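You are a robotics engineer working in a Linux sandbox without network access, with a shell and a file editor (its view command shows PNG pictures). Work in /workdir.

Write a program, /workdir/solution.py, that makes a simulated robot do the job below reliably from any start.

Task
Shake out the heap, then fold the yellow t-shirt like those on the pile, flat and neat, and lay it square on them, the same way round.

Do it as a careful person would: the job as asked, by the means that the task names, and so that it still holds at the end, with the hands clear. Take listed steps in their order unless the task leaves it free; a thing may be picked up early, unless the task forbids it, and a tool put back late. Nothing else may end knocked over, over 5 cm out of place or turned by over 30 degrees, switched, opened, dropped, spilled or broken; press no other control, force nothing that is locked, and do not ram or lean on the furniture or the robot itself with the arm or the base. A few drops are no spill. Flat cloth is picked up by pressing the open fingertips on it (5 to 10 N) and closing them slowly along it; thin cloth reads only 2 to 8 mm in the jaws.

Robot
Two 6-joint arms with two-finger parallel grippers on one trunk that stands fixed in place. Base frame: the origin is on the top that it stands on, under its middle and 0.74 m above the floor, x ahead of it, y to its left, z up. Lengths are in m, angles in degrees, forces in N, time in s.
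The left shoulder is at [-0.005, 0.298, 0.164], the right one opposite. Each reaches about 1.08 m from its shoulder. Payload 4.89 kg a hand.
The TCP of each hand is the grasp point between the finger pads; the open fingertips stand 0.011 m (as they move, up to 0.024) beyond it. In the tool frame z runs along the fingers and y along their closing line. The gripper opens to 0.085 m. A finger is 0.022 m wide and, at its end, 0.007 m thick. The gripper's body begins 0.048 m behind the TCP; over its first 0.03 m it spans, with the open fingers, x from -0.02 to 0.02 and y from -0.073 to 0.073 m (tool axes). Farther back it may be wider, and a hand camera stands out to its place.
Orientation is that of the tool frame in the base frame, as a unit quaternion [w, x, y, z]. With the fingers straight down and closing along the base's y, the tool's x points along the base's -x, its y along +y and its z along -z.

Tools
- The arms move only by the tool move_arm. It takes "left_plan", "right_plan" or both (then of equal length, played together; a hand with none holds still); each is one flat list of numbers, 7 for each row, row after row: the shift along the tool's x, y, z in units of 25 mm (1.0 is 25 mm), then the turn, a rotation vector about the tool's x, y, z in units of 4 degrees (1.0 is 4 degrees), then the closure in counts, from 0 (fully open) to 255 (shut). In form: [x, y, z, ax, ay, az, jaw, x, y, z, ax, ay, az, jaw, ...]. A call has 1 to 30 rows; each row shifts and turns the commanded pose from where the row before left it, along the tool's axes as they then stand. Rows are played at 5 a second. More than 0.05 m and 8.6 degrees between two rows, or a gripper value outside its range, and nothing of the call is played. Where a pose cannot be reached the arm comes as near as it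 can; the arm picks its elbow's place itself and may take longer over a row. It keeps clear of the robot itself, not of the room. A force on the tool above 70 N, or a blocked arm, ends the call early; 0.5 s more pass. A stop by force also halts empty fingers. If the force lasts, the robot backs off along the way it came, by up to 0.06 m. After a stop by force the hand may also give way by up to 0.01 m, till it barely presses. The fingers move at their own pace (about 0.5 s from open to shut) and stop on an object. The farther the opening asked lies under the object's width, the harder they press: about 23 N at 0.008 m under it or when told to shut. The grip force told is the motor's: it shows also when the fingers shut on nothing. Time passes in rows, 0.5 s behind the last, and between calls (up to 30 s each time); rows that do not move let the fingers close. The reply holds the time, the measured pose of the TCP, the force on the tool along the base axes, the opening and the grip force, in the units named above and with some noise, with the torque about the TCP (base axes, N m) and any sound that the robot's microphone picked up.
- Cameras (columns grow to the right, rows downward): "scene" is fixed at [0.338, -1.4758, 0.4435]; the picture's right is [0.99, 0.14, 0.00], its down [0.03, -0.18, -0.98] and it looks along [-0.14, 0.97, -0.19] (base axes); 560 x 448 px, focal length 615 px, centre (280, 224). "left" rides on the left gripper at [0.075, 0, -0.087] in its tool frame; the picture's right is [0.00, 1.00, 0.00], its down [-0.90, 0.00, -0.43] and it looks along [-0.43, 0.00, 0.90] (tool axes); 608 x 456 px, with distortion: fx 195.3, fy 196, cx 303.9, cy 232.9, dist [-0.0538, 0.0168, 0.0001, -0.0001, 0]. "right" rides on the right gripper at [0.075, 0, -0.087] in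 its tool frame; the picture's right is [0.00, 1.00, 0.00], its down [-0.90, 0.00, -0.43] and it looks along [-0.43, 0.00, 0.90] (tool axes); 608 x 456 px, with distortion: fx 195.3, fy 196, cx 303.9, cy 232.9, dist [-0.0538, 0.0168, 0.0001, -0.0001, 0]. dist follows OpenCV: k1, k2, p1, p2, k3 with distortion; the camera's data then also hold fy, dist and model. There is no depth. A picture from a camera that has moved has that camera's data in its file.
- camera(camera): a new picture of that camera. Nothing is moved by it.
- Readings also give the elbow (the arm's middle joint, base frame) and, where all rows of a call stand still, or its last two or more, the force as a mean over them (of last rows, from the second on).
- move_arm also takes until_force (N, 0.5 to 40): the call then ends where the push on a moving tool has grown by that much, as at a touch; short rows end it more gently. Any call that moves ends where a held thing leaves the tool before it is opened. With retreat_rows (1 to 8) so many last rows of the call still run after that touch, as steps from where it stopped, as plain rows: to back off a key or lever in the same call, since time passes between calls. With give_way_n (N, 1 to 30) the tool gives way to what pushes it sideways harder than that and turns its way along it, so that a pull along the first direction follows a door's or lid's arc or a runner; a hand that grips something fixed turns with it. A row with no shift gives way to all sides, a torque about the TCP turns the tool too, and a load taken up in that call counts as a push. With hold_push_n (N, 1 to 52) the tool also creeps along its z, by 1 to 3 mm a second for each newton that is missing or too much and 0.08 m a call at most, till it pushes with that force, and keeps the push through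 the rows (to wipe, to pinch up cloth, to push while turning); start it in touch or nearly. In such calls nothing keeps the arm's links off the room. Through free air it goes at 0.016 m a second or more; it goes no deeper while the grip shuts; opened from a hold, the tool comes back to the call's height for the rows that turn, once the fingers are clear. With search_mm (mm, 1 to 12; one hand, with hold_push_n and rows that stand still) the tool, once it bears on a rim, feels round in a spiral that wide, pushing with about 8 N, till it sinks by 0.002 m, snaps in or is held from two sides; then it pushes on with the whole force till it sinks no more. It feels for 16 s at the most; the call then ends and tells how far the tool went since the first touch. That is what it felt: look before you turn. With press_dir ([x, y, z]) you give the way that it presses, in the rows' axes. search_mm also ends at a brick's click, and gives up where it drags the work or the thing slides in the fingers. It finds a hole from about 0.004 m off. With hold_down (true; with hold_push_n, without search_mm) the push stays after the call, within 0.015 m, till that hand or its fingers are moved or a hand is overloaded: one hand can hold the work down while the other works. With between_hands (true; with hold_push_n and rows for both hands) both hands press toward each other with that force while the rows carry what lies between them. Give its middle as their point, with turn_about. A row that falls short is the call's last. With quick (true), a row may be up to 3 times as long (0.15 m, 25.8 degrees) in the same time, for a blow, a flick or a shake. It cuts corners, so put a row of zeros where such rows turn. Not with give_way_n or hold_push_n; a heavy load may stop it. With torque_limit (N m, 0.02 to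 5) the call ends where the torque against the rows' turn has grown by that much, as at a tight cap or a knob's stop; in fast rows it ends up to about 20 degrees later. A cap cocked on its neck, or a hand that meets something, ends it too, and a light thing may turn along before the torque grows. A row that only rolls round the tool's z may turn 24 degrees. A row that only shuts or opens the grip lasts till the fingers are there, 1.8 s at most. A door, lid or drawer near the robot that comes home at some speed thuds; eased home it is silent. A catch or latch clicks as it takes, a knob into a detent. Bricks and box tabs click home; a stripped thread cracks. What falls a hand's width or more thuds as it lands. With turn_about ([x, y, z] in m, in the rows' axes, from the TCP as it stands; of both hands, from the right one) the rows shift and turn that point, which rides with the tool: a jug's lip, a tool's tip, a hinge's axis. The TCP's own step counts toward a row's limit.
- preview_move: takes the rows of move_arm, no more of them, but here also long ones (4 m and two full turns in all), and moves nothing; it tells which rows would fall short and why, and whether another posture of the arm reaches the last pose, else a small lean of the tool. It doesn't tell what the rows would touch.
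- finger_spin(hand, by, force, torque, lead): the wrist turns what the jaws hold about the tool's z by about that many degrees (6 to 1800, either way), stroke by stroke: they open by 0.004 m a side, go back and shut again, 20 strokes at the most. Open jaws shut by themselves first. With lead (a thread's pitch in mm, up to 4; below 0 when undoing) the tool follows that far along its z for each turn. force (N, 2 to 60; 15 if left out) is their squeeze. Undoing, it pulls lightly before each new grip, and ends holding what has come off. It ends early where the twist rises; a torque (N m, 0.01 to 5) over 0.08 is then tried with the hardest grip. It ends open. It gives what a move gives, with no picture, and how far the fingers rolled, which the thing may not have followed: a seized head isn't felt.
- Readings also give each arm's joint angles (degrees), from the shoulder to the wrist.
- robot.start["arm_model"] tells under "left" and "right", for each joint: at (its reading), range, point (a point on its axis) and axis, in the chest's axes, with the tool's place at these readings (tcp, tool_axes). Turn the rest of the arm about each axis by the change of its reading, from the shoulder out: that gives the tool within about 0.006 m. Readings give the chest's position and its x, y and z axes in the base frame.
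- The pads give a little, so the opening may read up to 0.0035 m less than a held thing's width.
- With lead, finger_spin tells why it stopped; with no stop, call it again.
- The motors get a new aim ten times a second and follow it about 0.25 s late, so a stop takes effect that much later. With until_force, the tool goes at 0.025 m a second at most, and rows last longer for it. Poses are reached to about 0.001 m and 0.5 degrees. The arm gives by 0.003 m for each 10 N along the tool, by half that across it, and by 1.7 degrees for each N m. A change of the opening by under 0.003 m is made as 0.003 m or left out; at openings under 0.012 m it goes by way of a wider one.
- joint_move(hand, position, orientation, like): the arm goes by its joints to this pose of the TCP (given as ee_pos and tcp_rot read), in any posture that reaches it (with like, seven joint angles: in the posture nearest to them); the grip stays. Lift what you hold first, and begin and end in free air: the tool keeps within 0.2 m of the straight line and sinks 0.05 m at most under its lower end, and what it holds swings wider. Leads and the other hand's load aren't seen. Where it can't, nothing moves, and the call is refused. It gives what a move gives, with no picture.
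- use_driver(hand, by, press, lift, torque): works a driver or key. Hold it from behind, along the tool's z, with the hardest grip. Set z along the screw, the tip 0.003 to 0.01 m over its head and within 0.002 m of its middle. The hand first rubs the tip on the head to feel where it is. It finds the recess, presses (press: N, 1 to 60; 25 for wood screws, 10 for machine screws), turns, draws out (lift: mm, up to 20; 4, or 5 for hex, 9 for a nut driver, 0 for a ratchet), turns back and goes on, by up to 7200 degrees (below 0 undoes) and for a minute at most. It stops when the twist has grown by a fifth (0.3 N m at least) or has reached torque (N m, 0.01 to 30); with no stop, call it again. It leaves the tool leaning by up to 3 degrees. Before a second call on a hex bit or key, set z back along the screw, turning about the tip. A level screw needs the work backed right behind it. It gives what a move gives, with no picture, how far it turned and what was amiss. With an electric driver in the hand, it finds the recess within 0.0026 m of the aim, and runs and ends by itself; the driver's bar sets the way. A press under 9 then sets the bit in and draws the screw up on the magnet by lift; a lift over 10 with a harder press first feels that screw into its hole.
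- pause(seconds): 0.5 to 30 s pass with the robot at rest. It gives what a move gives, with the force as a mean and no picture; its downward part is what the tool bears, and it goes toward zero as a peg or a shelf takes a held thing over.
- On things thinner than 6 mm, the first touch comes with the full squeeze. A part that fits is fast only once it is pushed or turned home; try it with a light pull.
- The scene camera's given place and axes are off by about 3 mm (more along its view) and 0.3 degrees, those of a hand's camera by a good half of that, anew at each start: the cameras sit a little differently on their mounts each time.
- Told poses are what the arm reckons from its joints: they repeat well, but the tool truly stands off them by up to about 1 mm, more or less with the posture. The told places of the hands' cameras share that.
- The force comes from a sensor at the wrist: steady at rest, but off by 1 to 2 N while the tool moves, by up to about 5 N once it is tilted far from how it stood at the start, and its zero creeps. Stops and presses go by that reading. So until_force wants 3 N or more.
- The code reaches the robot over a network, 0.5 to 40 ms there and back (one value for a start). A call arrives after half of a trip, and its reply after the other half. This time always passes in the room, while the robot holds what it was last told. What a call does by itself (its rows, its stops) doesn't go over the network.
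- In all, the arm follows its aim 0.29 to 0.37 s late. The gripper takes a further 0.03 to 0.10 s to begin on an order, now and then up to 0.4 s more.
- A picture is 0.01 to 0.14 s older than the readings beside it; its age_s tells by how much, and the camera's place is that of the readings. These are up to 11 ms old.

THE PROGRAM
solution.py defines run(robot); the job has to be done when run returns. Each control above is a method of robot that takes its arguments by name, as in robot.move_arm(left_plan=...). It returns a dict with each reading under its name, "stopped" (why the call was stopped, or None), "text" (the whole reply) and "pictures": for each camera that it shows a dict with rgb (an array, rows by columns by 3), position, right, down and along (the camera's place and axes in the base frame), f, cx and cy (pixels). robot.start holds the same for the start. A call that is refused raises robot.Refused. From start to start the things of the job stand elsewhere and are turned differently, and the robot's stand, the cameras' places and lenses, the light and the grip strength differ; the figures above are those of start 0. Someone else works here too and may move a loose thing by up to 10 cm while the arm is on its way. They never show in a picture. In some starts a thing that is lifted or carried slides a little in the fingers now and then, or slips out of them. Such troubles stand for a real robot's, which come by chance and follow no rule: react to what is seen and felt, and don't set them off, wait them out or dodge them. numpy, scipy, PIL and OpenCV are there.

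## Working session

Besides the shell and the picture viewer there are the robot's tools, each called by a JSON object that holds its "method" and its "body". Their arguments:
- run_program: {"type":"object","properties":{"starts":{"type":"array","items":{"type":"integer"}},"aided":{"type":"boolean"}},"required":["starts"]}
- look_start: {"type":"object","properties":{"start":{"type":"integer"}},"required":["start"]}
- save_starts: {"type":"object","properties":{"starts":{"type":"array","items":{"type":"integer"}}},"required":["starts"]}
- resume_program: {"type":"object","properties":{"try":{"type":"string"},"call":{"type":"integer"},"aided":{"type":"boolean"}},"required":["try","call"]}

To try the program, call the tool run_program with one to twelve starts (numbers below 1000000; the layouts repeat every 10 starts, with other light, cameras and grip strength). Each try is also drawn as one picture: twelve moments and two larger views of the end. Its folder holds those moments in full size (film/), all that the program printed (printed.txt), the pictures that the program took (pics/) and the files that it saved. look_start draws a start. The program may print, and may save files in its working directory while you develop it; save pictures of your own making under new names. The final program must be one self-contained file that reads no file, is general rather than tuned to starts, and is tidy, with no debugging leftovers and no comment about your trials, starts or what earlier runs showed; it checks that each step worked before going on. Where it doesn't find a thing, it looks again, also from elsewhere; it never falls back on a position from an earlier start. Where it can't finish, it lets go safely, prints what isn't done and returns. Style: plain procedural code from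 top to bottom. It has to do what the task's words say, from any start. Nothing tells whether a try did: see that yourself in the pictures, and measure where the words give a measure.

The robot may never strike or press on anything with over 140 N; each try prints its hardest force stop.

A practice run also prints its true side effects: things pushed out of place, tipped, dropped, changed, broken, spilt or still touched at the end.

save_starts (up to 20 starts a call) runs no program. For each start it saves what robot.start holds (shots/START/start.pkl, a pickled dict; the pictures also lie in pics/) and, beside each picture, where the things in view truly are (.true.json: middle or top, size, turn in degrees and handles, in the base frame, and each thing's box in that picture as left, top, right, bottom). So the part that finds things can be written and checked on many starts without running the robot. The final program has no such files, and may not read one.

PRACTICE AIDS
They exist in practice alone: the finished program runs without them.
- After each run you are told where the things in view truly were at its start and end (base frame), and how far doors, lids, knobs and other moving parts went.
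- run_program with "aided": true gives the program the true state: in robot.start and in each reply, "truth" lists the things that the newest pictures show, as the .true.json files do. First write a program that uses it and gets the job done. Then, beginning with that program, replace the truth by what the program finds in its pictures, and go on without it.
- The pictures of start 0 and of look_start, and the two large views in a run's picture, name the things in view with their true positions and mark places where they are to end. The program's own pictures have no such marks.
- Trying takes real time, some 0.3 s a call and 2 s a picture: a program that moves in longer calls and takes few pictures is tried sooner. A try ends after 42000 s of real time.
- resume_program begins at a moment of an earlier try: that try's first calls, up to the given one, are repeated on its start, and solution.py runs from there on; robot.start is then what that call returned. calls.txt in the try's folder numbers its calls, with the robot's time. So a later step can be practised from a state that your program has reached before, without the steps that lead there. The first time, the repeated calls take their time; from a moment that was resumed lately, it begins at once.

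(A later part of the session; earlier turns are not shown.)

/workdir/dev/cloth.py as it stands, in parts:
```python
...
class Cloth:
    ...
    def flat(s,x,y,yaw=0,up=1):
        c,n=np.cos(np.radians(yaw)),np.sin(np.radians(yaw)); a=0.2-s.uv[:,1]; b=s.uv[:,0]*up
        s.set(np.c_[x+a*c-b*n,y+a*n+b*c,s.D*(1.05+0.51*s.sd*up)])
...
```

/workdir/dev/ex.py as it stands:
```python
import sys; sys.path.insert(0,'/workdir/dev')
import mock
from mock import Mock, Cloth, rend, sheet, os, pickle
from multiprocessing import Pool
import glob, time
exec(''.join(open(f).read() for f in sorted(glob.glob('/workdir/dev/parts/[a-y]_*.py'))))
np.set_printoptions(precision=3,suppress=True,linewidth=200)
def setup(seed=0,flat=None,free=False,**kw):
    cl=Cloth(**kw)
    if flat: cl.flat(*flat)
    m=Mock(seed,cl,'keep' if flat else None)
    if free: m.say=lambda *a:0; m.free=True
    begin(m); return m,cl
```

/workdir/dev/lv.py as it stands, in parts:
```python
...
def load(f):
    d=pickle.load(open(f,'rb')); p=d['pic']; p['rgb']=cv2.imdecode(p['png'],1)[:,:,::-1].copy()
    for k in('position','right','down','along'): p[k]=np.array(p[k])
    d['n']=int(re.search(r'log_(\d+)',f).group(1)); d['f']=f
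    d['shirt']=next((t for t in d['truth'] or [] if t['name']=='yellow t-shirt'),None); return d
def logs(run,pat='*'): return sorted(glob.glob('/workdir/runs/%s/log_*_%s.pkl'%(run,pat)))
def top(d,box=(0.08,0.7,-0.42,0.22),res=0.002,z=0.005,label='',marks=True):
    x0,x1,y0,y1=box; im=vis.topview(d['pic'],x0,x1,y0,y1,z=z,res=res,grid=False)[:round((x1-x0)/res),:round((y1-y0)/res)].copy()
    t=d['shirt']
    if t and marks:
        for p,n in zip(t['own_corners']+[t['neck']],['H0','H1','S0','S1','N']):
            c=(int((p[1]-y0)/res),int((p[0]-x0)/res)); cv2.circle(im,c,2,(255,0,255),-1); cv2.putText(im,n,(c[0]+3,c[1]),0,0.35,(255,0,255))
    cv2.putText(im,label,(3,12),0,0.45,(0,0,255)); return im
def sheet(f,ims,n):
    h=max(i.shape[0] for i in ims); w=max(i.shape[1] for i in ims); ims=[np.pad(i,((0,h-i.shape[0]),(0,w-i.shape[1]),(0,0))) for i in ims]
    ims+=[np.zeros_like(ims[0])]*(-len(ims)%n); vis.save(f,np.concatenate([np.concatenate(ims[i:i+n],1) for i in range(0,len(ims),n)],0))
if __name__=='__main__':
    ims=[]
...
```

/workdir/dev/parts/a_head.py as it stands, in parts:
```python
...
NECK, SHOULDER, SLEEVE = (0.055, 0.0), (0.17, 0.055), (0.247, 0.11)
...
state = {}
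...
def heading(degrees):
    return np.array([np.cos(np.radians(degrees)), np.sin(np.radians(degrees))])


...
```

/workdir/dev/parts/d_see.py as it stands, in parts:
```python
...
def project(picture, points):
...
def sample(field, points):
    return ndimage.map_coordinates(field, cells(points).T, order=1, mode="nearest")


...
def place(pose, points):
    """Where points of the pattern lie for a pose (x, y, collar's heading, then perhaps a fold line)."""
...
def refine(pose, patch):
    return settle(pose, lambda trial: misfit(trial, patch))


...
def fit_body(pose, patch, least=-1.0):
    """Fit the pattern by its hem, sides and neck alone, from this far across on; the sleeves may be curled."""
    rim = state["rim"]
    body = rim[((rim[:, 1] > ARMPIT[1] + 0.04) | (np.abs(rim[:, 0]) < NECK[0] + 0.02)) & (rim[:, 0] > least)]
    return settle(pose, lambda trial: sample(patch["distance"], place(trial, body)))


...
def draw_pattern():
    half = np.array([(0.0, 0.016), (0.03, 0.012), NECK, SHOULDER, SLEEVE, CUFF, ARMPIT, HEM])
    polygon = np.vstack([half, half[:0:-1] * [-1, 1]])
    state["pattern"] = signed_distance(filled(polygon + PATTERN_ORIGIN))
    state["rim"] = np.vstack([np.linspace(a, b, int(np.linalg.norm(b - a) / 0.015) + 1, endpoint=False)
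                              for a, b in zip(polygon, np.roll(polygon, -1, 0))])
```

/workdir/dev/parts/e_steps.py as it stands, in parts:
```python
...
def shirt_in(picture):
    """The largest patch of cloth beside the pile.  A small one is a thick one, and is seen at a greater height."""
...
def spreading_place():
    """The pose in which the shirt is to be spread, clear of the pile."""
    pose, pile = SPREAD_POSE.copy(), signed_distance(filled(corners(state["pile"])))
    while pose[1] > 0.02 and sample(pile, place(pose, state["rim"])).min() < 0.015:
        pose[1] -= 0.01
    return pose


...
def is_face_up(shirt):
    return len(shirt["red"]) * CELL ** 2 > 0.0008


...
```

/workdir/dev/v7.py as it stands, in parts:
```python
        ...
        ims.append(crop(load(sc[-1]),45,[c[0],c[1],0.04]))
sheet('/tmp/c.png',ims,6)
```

```bash
cd /workdir/dev; cat > v9.py <<'EOF'
"""packets on the pile in the pile's own frame, with the pile's true box"""
from lv import *
from ex import heading,project
ims=[]
def frame(pic,o,yaw,z,res=0.001,half=0.155):
    a=np.arange(-half,half,res); A,B=np.meshgrid(a,a,indexing='ij')
    P=o+A[...,None]*heading(yaw)+B[...,None]*heading(yaw+90)
    u,v=project(pic,np.dstack([P,np.full(A.shape,z)])); im=cv2.remap(pic['rgb'],u,v,cv2.INTER_CUBIC)
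    c=int(half/res)
    for m,col in ((0,(0,255,0)),(0.025,(255,0,0)),(-0.025,(255,0,0))):
        cv2.rectangle(im,(c-int((0.0945+m)/res),c-int((0.1145+m)/res)),(c+int((0.0945+m)/res),c+int((0.1145+m)/res)),col,1)
    return im,(lambda p:(int(((p[:2]-o)@heading(yaw+90)+half)/res),int(((p[:2]-o)@heading(yaw)+half)/res)))
if __name__=='__main__':
  for run in sys.argv[1:]:
    fs=logs(run,'*'); ii=[k for k,f in enumerate(fs) if 'x-stack' in f]
    if not ii: continue
    pile=None; done=False
    for k,f in enumerate(fs):
        if '_look_' not in f: continue
        d=load(f)
        for t in d['truth'] or []:
            if t['name'].startswith('folded') and t['centre'][2]>0.02: pile=t
        if k<ii[0]: last=d
        elif not done:
            done=True
            if not ims:
                im,_=frame(last['pic'],np.array(pile['centre'][:2]),pile['yaw']+90,0.032); ims.append(im)
            im,px=frame(d['pic'],np.array(pile['centre'][:2]),pile['yaw']+90,0.05)
            for p in d['shirt']['corners']+[d['shirt']['neck']]: cv2.circle(im,px(np.array(p)),2,(255,0,255),-1)
            cv2.putText(im,run[-2:],(3,12),0,0.45,(0,0,255)); ims.append(im)
  sheet('/tmp/c.png',ims,4)
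EOF
python v9.py 014_start{58,59,64,55,60,54,56,57,62,63}
```

```text
(no output)
```

View /tmp/c.png

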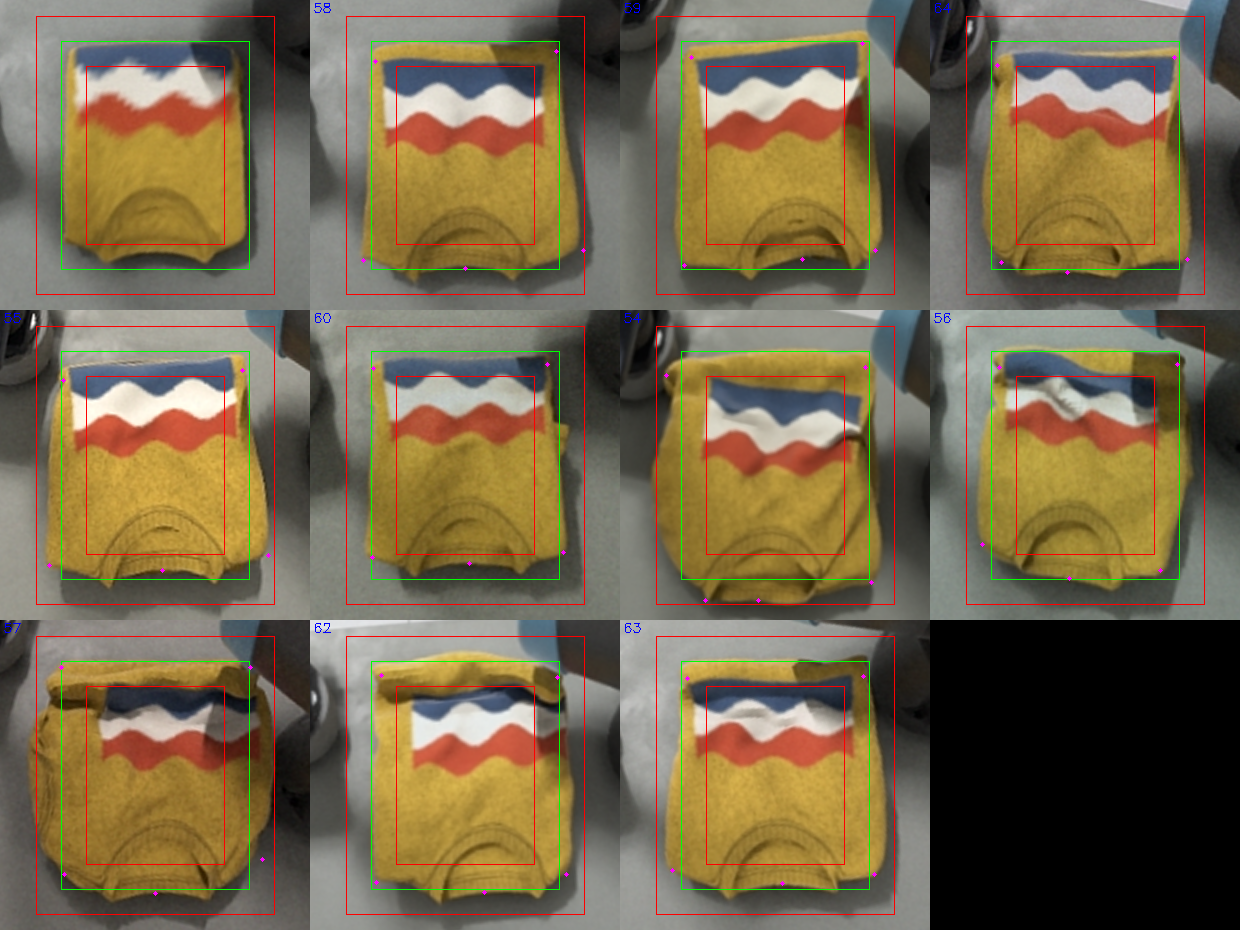

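```bash
cd /workdir/dev; cat > t31.py <<'EOF'
"""all lays of the logged batches: before and after"""
from lv import *
import os
out=[]
for run in sorted(os.listdir('/workdir/runs')):
    if run[:3] not in ('011','012','014'): continue
    tr=open('/workdir/runs/%s/trace.txt'%run).read().split('\n')
    steps=[(int(m.group(1)),m.group(2),m.group(3)) for l in tr for m in [re.search(r'#(\d+)\s+>> (\w+)(.*)',l)] if m]
    looks={int(re.search(r'log_(\d+)',f).group(1)):f for f in logs(run,'look_*')}
    for i,(n,name,args) in enumerate(steps):
        if not name.startswith(('lay_','spread_b')): continue
        nxt=steps[i+1][0] if i+1<len(steps) else 999
        if nxt==n: continue
        after=[k for k in looks if n<k<=nxt]
        if not after: continue
        b=looks[max(k for k in looks if k<=n)]; a=looks[max(after)]
        trouble=[l for l in tr if 'TROUBLE' in l and n<int(re.search(r'#(\d+)',l).group(1))<=nxt]
        out.append(dict(run=run,n=n,name=name,args=args,before=b,after=a,trouble=bool(trouble),next=steps[i+1][1] if i+1<len(steps) else None))
pickle.dump(out,open('/tmp/lays.pkl','wb'))
from collections import Counter
print(Counter((o['run'][:3],o['name']) for o in out))
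EOF
python t31.py; cat > t32.py <<'EOF'
from lv import *
L=[o for o in pickle.load(open('/tmp/lays.pkl','rb')) if o['name']==sys.argv[1] and o['run'][:3] in sys.argv[2].split(',')]
L=L[int(sys.argv[3]):int(sys.argv[4])]
ims=[]
for o in L:
    for k in('before','after'):
        d=load(o[k]); ims.append(top(d,(0.08,0.7,-0.42,0.2),res=0.0028,label='%s #%d %.2f %s'%(o['run'][-2:],d['n'],d['shirt']['lies_open'],o['args'].split()[-1] if k=='before' else 'T'*o['trouble'])))
sheet('/tmp/a.png',ims,8); print(len(L))
EOF
python t32.py lay_sideways 011,012,014 0 24
```

```text
Traceback (most recent call last):
  File "/workdir/dev/t31.py", line 7, in <module>
    tr=open('/workdir/runs/%s/trace.txt'%run).read().split('\n')
       ~~~~^^^^^^^^^^^^^^^^^^^^^^^^^^^^^^^^^^
FileNotFoundError: [Errno 2] No such file or directory: '/workdir/runs/011_start24/trace.txt'
Traceback (most recent call last):
  File "/workdir/dev/t32.py", line 2, in <module>
    L=[o for o in pickle.load(open('/tmp/lays.pkl','rb')) if o['name']==sys.argv[1] and o['run'][:3] in sys.argv[2].split(',')]
                              ~~~~^^^^^^^^^^^^^^^^^^^^^^
FileNotFoundError: [Errno 2] No such file or directory: '/tmp/lays.pkl'
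```

View /tmp/a.png

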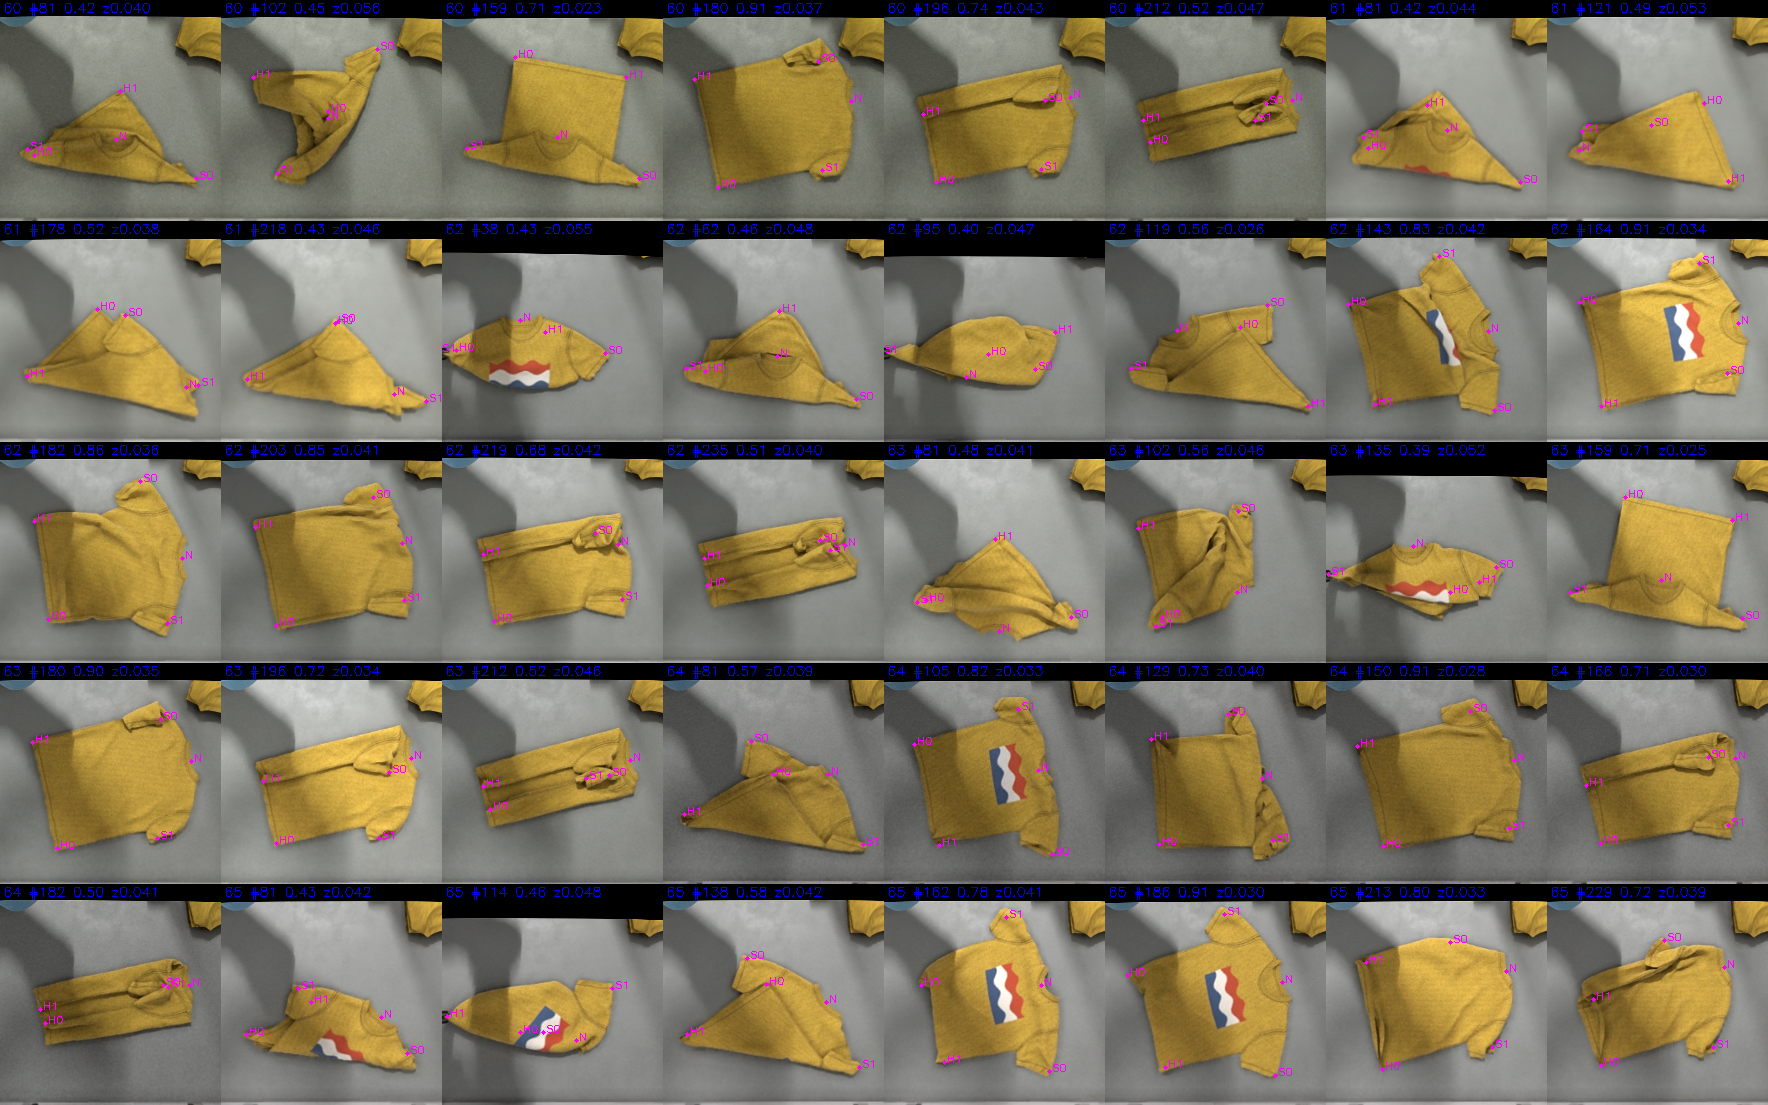

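```bash
cd /workdir/dev; ls /workdir/runs | tr '\n' ' '; echo; ls /workdir/runs/011_start24 | head -12;  ls /workdir/runs/*/trace.txt | cut -d/ -f4 | cut -c1-3 | uniq -c; sed -i "s/if run\[:3\] not in ('011','012','014'): continue/if not os.path.exists('\/workdir\/runs\/%s\/trace.txt'%run): continue/" t31.py; python t31.py
```

```text
002_start0 003_start0 004_start2 004_start9 005_start2 005_start5 005_start7 005_start9 006_start12 006_start13 006_start14 006_start15 006_start16 006_start17 006_start18 006_start19 006_start20 006_start21 006_start22 006_start23 007_start24 007_start25 007_start26 007_start27 007_start28 007_start29 007_start30 007_start31 007_start32 007_start33 007_start34 007_start35 008_start36 008_start37 008_start38 008_start39 008_start40 008_start41 009_start36 009_start37 009_start38 009_start39 009_start40 009_start41 010_start39 011_start24 011_start25 011_start26 011_start27 011_start28 011_start29 011_start30 011_start31 011_start32 011_start33 011_start38 011_start39 012_start42 012_start43 012_start44 012_start45 012_start46 012_start47 012_start48 012_start49 012_start50 012_start51 012_start52 012_start53 013_start20 013_start21 013_start22 013_start23 013_start24 013_start25 013_start26 013_start27 013_start28 013_start29 014_start54 014_start55 014_start56 014_start57 014_start58 014_start59 014_start60 014_start61 014_start62 014_start63 014_start64 014_start65 
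calls.txt
film
film.png
log_002_look_left.pkl
log_005_x-pinch_left.pkl
log_006_x-pinch_right.pkl
log_008_x-pinch_left.pkl
log_009_x-pinch_right.pkl
log_011_x-pinch_left.pkl
log_012_x-pinch_right.pkl
log_014_x-draw_onto_pile_scene.pkl
log_015_x-draw_onto_pile_left.pkl
     12 012
     10 013
     12 014
Counter({('012', 'lay_sideways'): 47, ('012', 'lay_by_hem'): 26, ('012', 'spread_between_ends'): 22, ('014', 'spread_between_ends'): 22, ('014', 'lay_by_hem'): 17, ('014', 'lay_sideways'): 12})
```

```bash
cd /workdir/dev; python t32.py lay_sideways 012,014 0 28
```

```text
28
```

View /tmp/a.png

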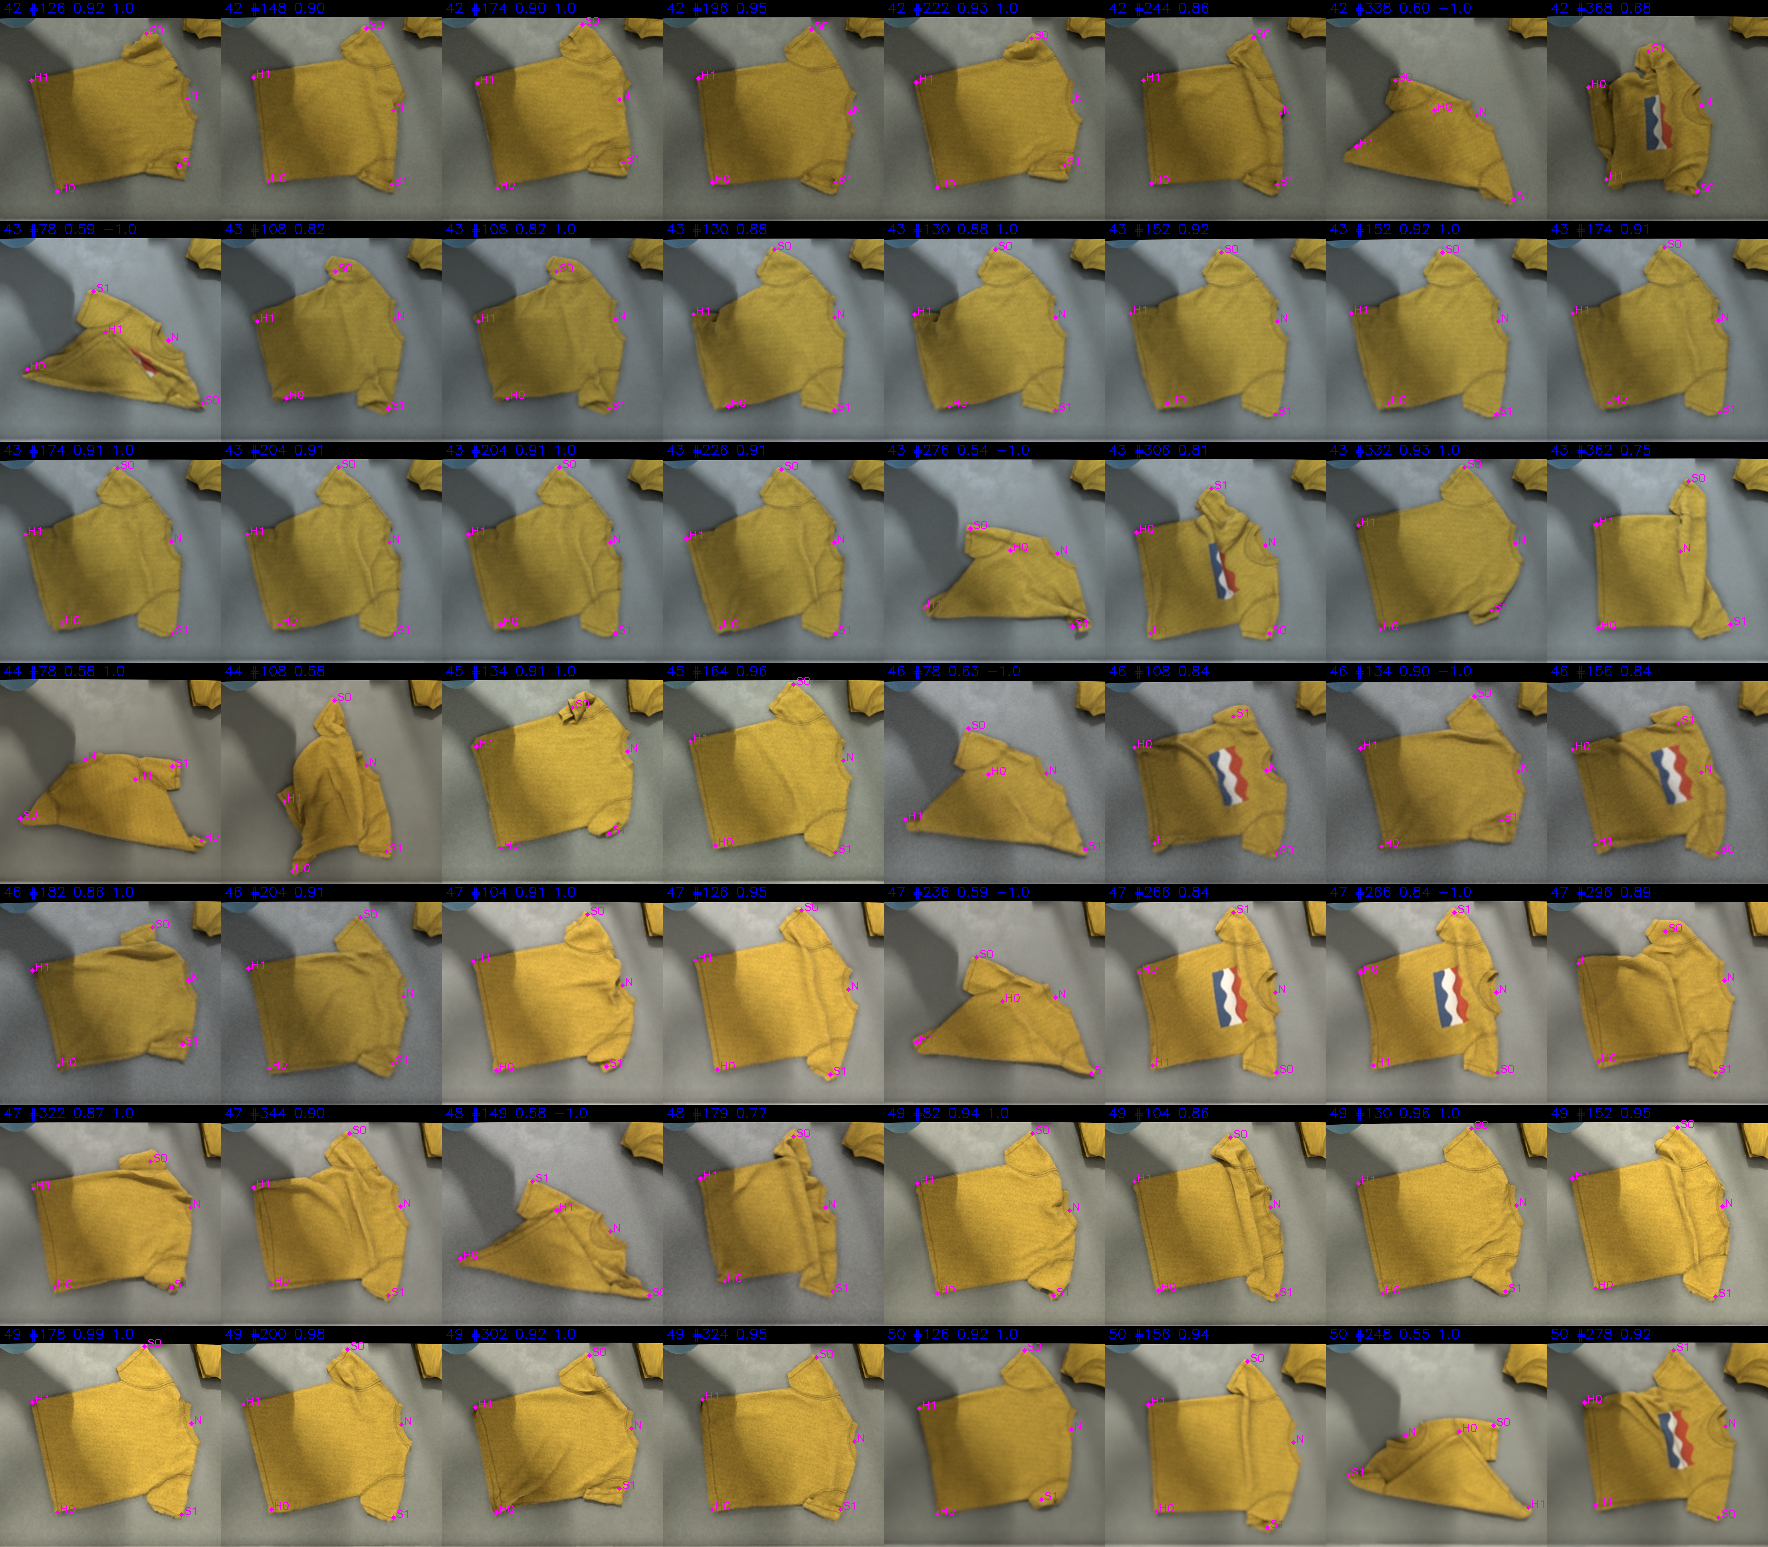

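```bash
cd /workdir/dev; cat > t33.py <<'EOF'
from lv import *
from ex import *
import vis
draw_pattern()
L=[o for o in pickle.load(open('/tmp/lays.pkl','rb')) if o['name'].startswith('lay_')]
R=[]
for o in L:
    d=load(o['after']); state['pile']=d['pile']; sh=shirt_in(d['pic'])
    if d['shirt']['lies_open']<0.78 or is_face_up(sh): continue
    goal=spreading_place(); p0,e0=refine(goal,sh); p,e=fit_body(p0,sh)
    g=lambda pts:1000*sample(sh['distance'],place(p,pts))
    loc=(sh['outline']-p[:2])@np.array([heading(p[2]-90),-heading(p[2])]).T
    pl=(sh['points']-p[:2])@np.array([heading(p[2]-90),-heading(p[2])]).T
    marks=np.array([NECK,(0.09,0.017),(0.125,0.033),(0.16,0.045)])
    o.update(pose=p,e0=e0,e=e,dl=g(marks*[-1,1]),dr=g(marks),tips=(loc[:,0].min(),loc[:,0].max()),area=sh['area'],open=d['shirt']['lies_open'],top=d['shirt']['top_z'],an=d['n'],
        arm=g([(-.16,.19),(.16,.19)]),mid=g([(0,0.016)])[0])
    R.append(o)
pickle.dump(R,open('/tmp/flat.pkl','wb'))
for name in('lay_by_hem','lay_sideways'):
  S=sorted([o for o in R if o['name']==name],key=lambda o:-o['area']); ims=[]
  for o in S:
    print(name[4:],o['run'][-2:],'#%d'%o['an'],o['args'].split()[-1],'open %.2f top %.3f area %.4f all %4.1f body %4.1f'%(o['open'],o['top'],o['area'],o['e0']*1e3,o['e']*1e3),o['dl'].round().astype(int),o['dr'].round().astype(int),'mid %.0f'%o['mid'],'arm',o['arm'].round().astype(int),'tips %.0f %.0f'%tuple(1e3*np.array(o['tips'])))
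    ims.append(top(load(o['after']),(0.09,0.67,-0.38,0.16),res=0.0022,label='%s #%d %.4f'%(o['run'][-2:],o['an'],o['area']),marks=False))
  sheet('/tmp/%s.png'%name[4:],ims,7)
EOF
python t33.py
```

```text
by_hem 49 #178 0.0 open 0.99 top 0.022 area 0.1500 all  5.2 body  7.0 [ -7  -3 -10  -8] [-9 -9 -9 -3] mid -15 arm [-2 -3] tips -246 246
by_hem 49 #130 0.0 open 0.96 top 0.029 area 0.1468 all  6.1 body  6.0 [ -2  -5 -10  -9] [ -7  -9 -11  -2] mid -13 arm [ 0 -4] tips -242 236
by_hem 48 #213 0.0 open 0.94 top 0.030 area 0.1437 all  5.3 body  3.7 [-5 -2 -8 -9] [5 1 0 2] mid -8 arm [-2 -3] tips -248 222
by_hem 49 #82 0.0 open 0.94 top 0.029 area 0.1424 all  6.6 body  4.4 [10  3 -5 -6] [ 5 -2 -6 -5] mid -2 arm [ 1 -6] tips -233 236
by_hem 58 #143 0.0 open 0.94 top 0.033 area 0.1423 all  9.6 body  5.7 [-3 -7 -5 -2] [-5 -5 -5 -2] mid -13 arm [ 1 -4] tips -208 212
by_hem 59 #66 0.0 open 0.93 top 0.033 area 0.1423 all  7.9 body  5.2 [-1  0  2 -2] [-4 -4 -6 -2] mid -11 arm [-3 -3] tips -219 199
by_hem 42 #222 0.0 open 0.93 top 0.036 area 0.1423 all 10.3 body  5.0 [ -6  -7 -10  -7] [-6 -5 -6 -2] mid -8 arm [-2 -4] tips -211 207
by_hem 52 #300 1.0 open 0.95 top 0.023 area 0.1422 all  3.7 body  3.6 [ 0  0 -1  6] [-4 -3 -5 -2] mid -8 arm [5 0] tips -233 235
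by_hem 56 #216 0.0 open 0.94 top 0.033 area 0.1420 all  8.6 body  7.9 [-2 -6 -5 -1] [-6 -6 -7  0] mid -21 arm [3 5] tips -240 197
by_hem 49 #350 0.0 open 0.93 top 0.028 area 0.1417 all 10.9 body  6.1 [-2 -6 -9 -6] [15 13  3 -3] mid -11 arm [-2 -5] tips -244 197
by_hem 56 #189 1.0 open 0.94 top 0.039 area 0.1417 all  5.9 body  8.7 [-4 -4  0  0] [-4 -4 -1  7] mid -23 arm [5 3] tips -236 230
by_hem 58 #104 0.0 open 0.94 top 0.031 area 0.1414 all 10.7 body  5.5 [-4 -5 -3 -1] [-6 -5 -4  2] mid -13 arm [-2 -2] tips -193 231
by_hem 55 #102 0.0 open 0.92 top 0.037 area 0.1411 all  8.8 body  3.6 [-3 -2  2 -4] [-4 -3 -4  0] mid -5 arm [-1 -2] tips -234 191
by_hem 52 #112 0.0 open 0.94 top 0.033 area 0.1408 all  6.7 body  4.9 [-3  1 -2 -2] [19 10  4  1] mid -9 arm [-2 -2] tips -241 211
by_hem 44 #329 1.0 open 0.93 top 0.030 area 0.1400 all  9.4 body  6.9 [-4 -4 -1  4] [-1 -4 -2  2] mid -18 arm [ 5 -1] tips -196 232
by_hem 42 #126 0.0 open 0.92 top 0.032 area 0.1400 all 10.8 body  3.7 [-4 -3 -9 -6] [ 0 -1 -2  1] mid -6 arm [ 0 -4] tips -219 206
by_hem 43 #332 1.0 open 0.93 top 0.032 area 0.1399 all  8.8 body  5.0 [ 0 -2 -4 -1] [-6 -3  7 24] mid -12 arm [2 0] tips -242 200
by_hem 50 #126 0.0 open 0.92 top 0.037 area 0.1392 all  9.3 body  6.0 [-5 -7 -7 -5] [27 18 14 16] mid -1 arm [-4 -3] tips -252 193
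by_hem 51 #112 0.0 open 0.92 top 0.034 area 0.1389 all  9.2 body  2.7 [-3  2 -3  0] [ 3 -1 -3  0] mid -4 arm [-1 -4] tips -217 206
by_hem 45 #134 0.0 open 0.91 top 0.040 area 0.1387 all 10.7 body  4.0 [ -4 -10 -10  -5] [9 3 1 4] mid -3 arm [-3 -3] tips -203 203
by_hem 49 #302 1.0 open 0.92 top 0.029 area 0.1387 all 10.1 body  6.7 [-1  2  3  9] [-3 -4 -5  2] mid -17 arm [3 0] tips -234 200
by_hem 47 #104 0.0 open 0.91 top 0.036 area 0.1385 all  8.6 body  6.0 [19 11  1 -4] [ 5 -2 -6 -1] mid 5 arm [ 1 -2] tips -230 218
by_hem 50 #304 1.0 open 0.92 top 0.025 area 0.1384 all 11.2 body  5.1 [-1  0  3 10] [-3 -4 -5 -1] mid -11 arm [6 4] tips -233 190
by_hem 63 #180 0.0 open 0.90 top 0.035 area 0.1374 all 13.8 body  5.2 [-4 -7 -7 -1] [-3 -4 -4  5] mid -12 arm [-1  0] tips -186 196
by_hem 42 #174 0.0 open 0.90 top 0.028 area 0.1372 all 11.0 body  7.8 [  1  -6 -10  -6] [33 17  5  1] mid 12 arm [ 0 -1] tips -240 202
by_hem 64 #150 0.0 open 0.91 top 0.028 area 0.1363 all 10.7 body  3.8 [5 7 4 7] [ 5  0 -3 -2] mid -10 arm [ 5 -4] tips -202 209
by_hem 60 #180 0.0 open 0.91 top 0.037 area 0.1360 all 13.1 body  4.3 [-5 -7 -3 -3] [13  8  3  7] mid -4 arm [-2 -3] tips -190 195
by_hem 46 #134 1.0 open 0.90 top 0.029 area 0.1354 all 11.0 body  3.8 [3 5 7 9] [3 1 1 3] mid -4 arm [6 0] tips -234 186
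by_hem 50 #378 0.0 open 0.90 top 0.022 area 0.1347 all 12.8 body  4.6 [-5 -1  0  6] [4 1 0 4] mid -10 arm [6 4] tips -211 193
by_hem 47 #322 0.0 open 0.87 top 0.040 area 0.1333 all 12.5 body  5.3 [ 3  5  9 10] [10  5  2  2] mid -15 arm [7 6] tips -191 210
by_hem 54 #167 0.0 open 0.87 top 0.036 area 0.1320 all 10.9 body  4.8 [ 7 10 12  7] [22 14  7  6] mid -7 arm [2 4] tips -218 196
by_hem 50 #352 1.0 open 0.87 top 0.032 area 0.1315 all 19.2 body  6.4 [-6 -4  7 32] [-1 -4 -7 -5] mid -15 arm [15  5] tips -179 188
by_hem 46 #182 1.0 open 0.86 top 0.038 area 0.1303 all 13.6 body  3.4 [ 4  6 15 26] [7 1 2 5] mid -5 arm [9 1] tips -190 202
by_hem 62 #203 0.0 open 0.85 top 0.041 area 0.1299 all 15.4 body  6.1 [27  8  1  2] [13  3 -3 -2] mid 3 arm [10  2] tips -190 193
by_hem 57 #202 1.0 open 0.81 top 0.040 area 0.1241 all 19.8 body  4.6 [ 8  9 13 24] [11  3  3  6] mid -4 arm [12 12] tips -188 170
by_hem 53 #188 0.0 open 0.86 top 0.026 area 0.1240 all 17.1 body 43.2 [ 8 -1 -1  5] [8 5 3 5] mid -5 arm [-7  3] tips -213 197
by_hem 65 #213 1.0 open 0.80 top 0.033 area 0.1200 all 25.3 body  4.3 [10 19 44 69] [17 11 17 31] mid -2 arm [4 8] tips -158 204
by_hem 58 #83 0.0 open 0.79 top 0.044 area 0.1197 all 24.7 body 25.3 [66 46 27 11] [60 44 31 15] mid 48 arm [1 2] tips -186 218
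sideways 58 #122 1.0 open 0.99 top 0.018 area 0.1490 all  3.9 body  4.2 [-3 -5 -4 -5] [-6 -3 -5 -3] mid -9 arm [-2 -3] tips -253 251
sideways 49 #200 1.0 open 0.98 top 0.025 area 0.1488 all  4.1 body  5.1 [-3 -2 -1  1] [-7 -3 -4 -5] mid -7 arm [-2 -6] tips -242 255
sideways 45 #164 1.0 open 0.96 top 0.021 area 0.1457 all  3.6 body  3.7 [ 0 -5 -5 -2] [6 5 3 2] mid 0 arm [-3 -5] tips -253 245
sideways 42 #196 1.0 open 0.95 top 0.023 area 0.1444 all  6.0 body  3.6 [ -8  -8 -12  -8] [5 9 3 3] mid -5 arm [-5 -4] tips -253 219
sideways 49 #324 1.0 open 0.95 top 0.020 area 0.1438 all  6.8 body  5.4 [ 1  0 -4 -1] [ 4  0 -2  0] mid -13 arm [-3 -4] tips -250 216
sideways 47 #126 1.0 open 0.95 top 0.022 area 0.1437 all  2.5 body  3.1 [1 3 4 5] [-1 -1 -1  4] mid -1 arm [-4 -2] tips -248 242
sideways 52 #134 1.0 open 0.95 top 0.029 area 0.1433 all  5.0 body  2.5 [ 3  5  8 15] [-1 -2 -4 -3] mid -2 arm [-10  -4] tips -234 250
sideways 49 #152 1.0 open 0.95 top 0.036 area 0.1432 all  4.6 body  5.3 [9 4 0 3] [14  4 -1  1] mid 5 arm [-3 -4] tips -242 253
sideways 53 #210 1.0 open 0.93 top 0.023 area 0.1417 all  4.8 body  1.8 [ 0 -3 -6 -4] [2 5 4 6] mid -0 arm [-5 -2] tips -250 216
sideways 50 #156 1.0 open 0.94 top 0.027 area 0.1405 all  4.4 body  3.3 [11  8  7 13] [9 2 1 2] mid 2 arm [-3 -4] tips -253 229
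sideways 43 #152 1.0 open 0.92 top 0.033 area 0.1383 all  5.7 body  6.6 [8 3 2 4] [12  8  6  8] mid 7 arm [0 3] tips -247 241
sideways 43 #226 1.0 open 0.91 top 0.031 area 0.1374 all  6.1 body  7.0 [4 2 0 2] [14 10  8 11] mid 10 arm [1 2] tips -248 246
sideways 43 #174 1.0 open 0.91 top 0.029 area 0.1371 all  6.3 body  7.6 [12  5  4  6] [15 11  7  9] mid 11 arm [-3  4] tips -253 242
sideways 46 #204 1.0 open 0.91 top 0.023 area 0.1370 all  6.7 body  3.2 [4 2 2 6] [12 12 10 10] mid 0 arm [7 1] tips -240 215
sideways 43 #204 1.0 open 0.91 top 0.029 area 0.1363 all  7.5 body  9.0 [14  7  6  8] [20 14 10 10] mid 15 arm [-4  2] tips -256 240
sideways 42 #148 1.0 open 0.90 top 0.028 area 0.1362 all 10.8 body  9.3 [ 8 -1 -6 -5] [38 28 19 15] mid 13 arm [-2 -4] tips -244 224
sideways 47 #344 1.0 open 0.90 top 0.036 area 0.1358 all  7.1 body  6.1 [17 11 20 22] [11  9  4  3] mid 2 arm [ 0 -1] tips -248 237
sideways 47 #296 -1.0 open 0.89 top 0.044 area 0.1347 all  9.7 body  7.2 [10 11 17 25] [8 6 3 3] mid 0 arm [-8  1] tips -219 246
sideways 43 #130 1.0 open 0.88 top 0.032 area 0.1335 all 10.0 body 11.7 [17  4  5  9] [16 12  8 12] mid 5 arm [-4  7] tips -254 233
sideways 54 #146 1.0 open 0.86 top 0.039 area 0.1305 all 11.2 body 11.1 [40 23 27 37] [31 23 14 12] mid 3 arm [-19   7] tips -245 222
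sideways 42 #244 1.0 open 0.86 top 0.042 area 0.1301 all 12.6 body 13.0 [36 23 16 16] [41 28 15  8] mid 21 arm [-2 -2] tips -239 215
sideways 62 #182 -1.0 open 0.86 top 0.036 area 0.1300 all 10.1 body  8.4 [14 14 12 16] [22 18 18 20] mid 8 arm [ 1 -2] tips -223 220
sideways 49 #104 1.0 open 0.86 top 0.042 area 0.1298 all 15.0 body 18.3 [48 43 40 35] [43 26 18 11] mid 39 arm [-4 -3] tips -234 248
sideways 56 #144 -1.0 open 0.87 top 0.026 area 0.1296 all 11.2 body 14.1 [14 11 11 12] [37 29 23 22] mid 13 arm [ 3 -4] tips -234 257
sideways 62 #143 1.0 open 0.83 top 0.042 area 0.1251 all 15.5 body 18.8 [45 45 42 46] [46 35 20 19] mid 40 arm [-19  -4] tips -231 239
sideways 43 #108 -1.0 open 0.82 top 0.030 area 0.1227 all 15.3 body 16.6 [26 24 23 27] [29 27 26 29] mid 22 arm [-2 -3] tips -226 235
```

View /tmp/by_hem.png

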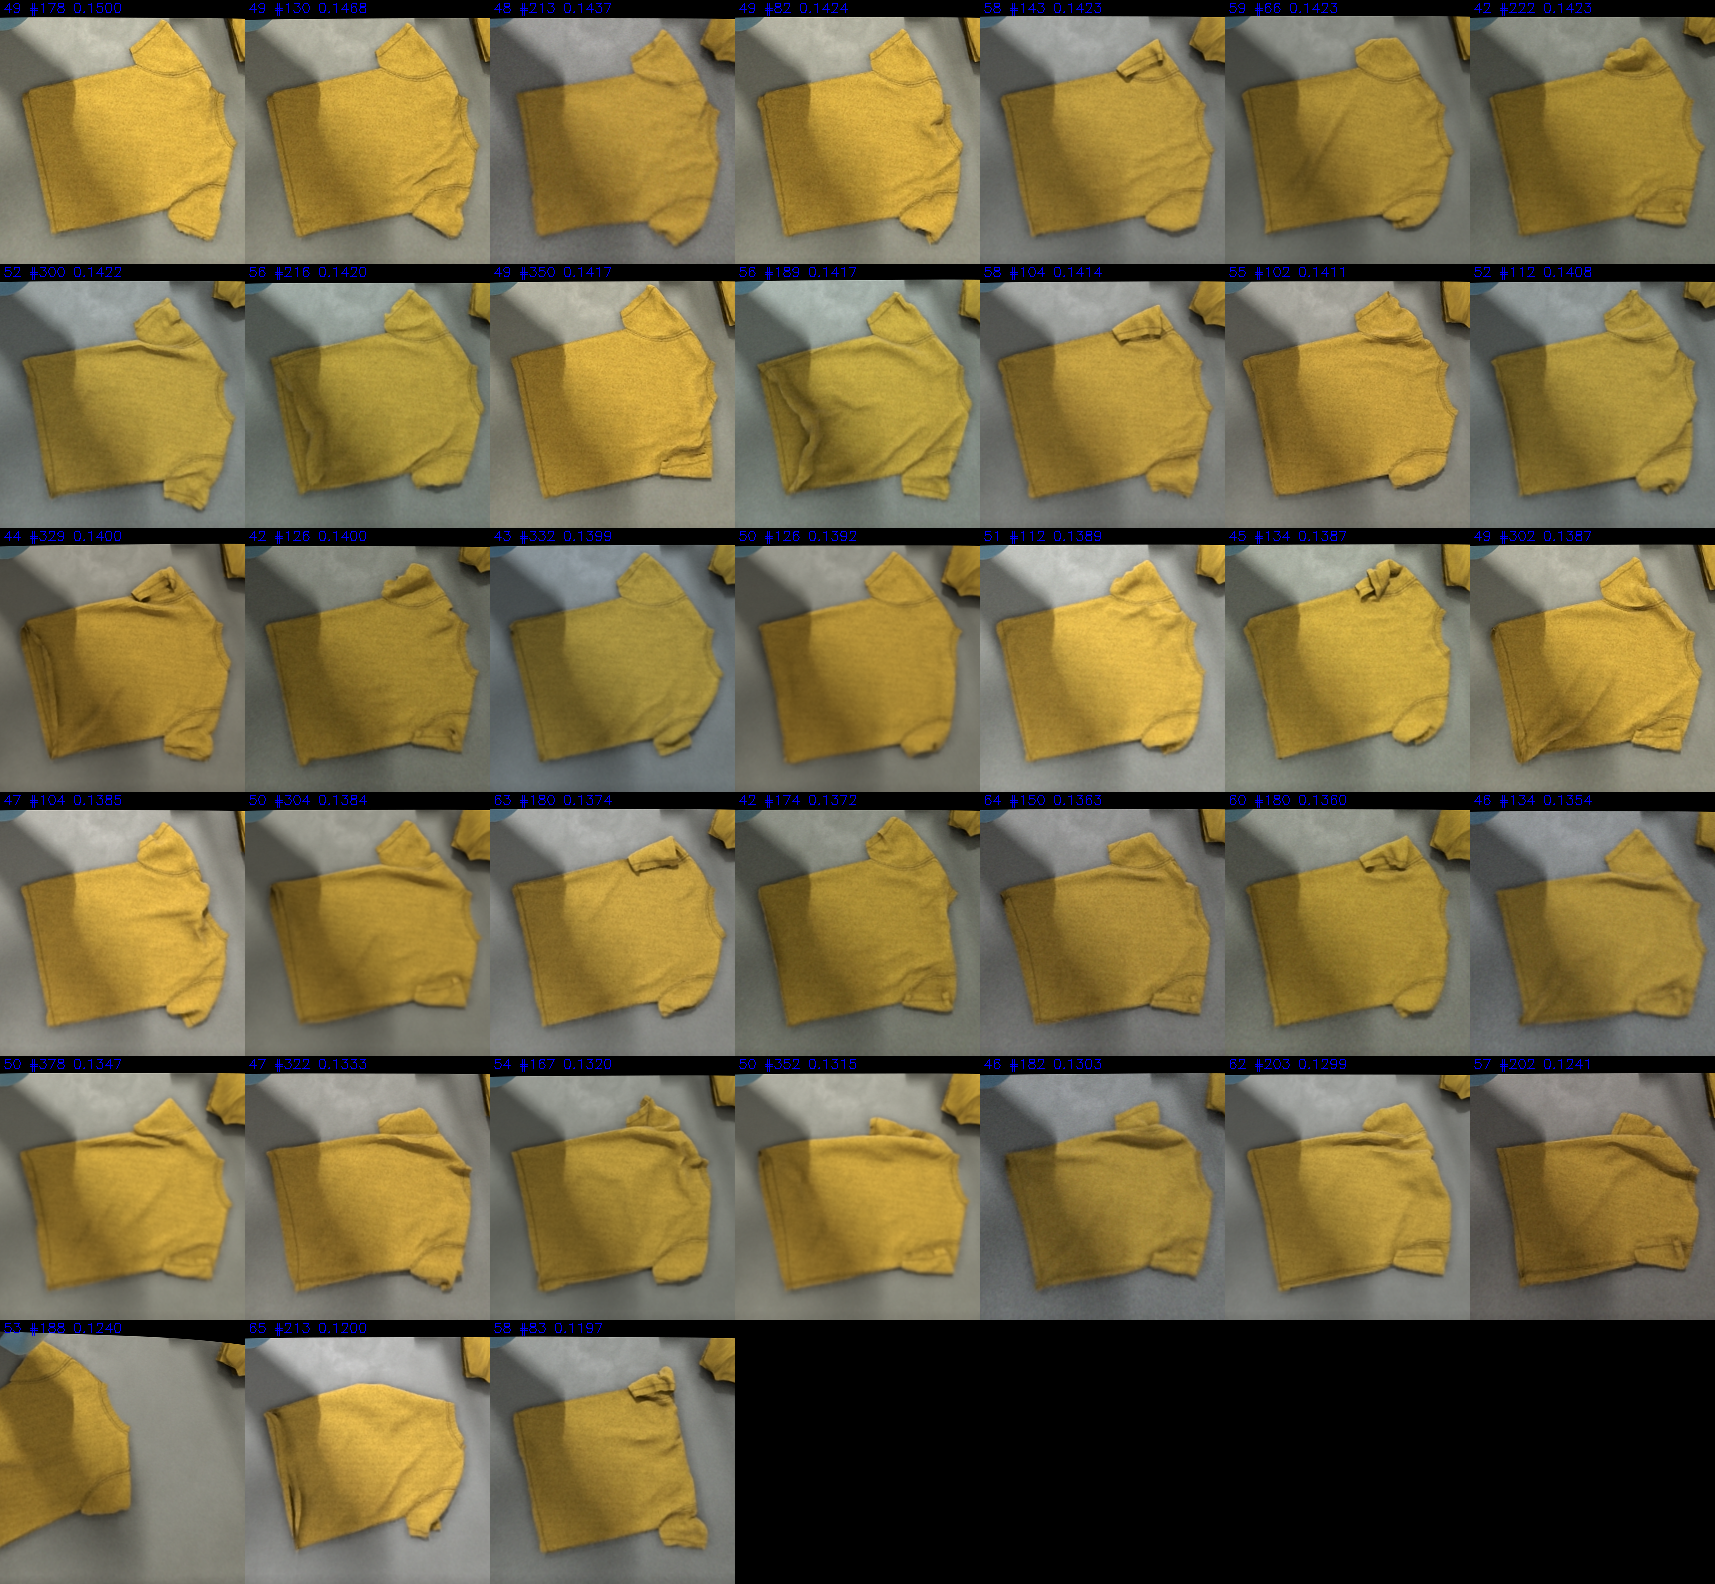

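```bash
cd /workdir/dev; cat > t34.py <<'EOF'
from lv import *
L=[o for o in pickle.load(open('/tmp/lays.pkl','rb')) if o['name']=='spread_between_ends'][int(sys.argv[1]):int(sys.argv[2])]
ims=[]
for o in L:
    d=load(o['before']); y=d['pic']['position'][1]; box=(0.22,0.68,-0.16,0.46) if y>0 else (0.22,0.68,-0.46,0.16)
    im=top(d,box,res=0.0028,label='%s #%d'%(o['run'][-2:],d['n']))
    try:
        e=eval(o['args']); cv2.circle(im,(int((e[1]-box[2])/0.0028),int((e[0]-box[0])/0.0028)),18,(0,255,0))
    except Exception: pass
    ims.append(im)
    d=load(o['after']); ims.append(top(d,(0.16,0.62,-0.42,0.2),res=0.0028,label='%.2f %s'%(d['shirt']['lies_open'],'T'*o['trouble'])))
sheet('/tmp/a.png',ims,8); print(len(L))
EOF
python t34.py 0 44
```

```text
44
```

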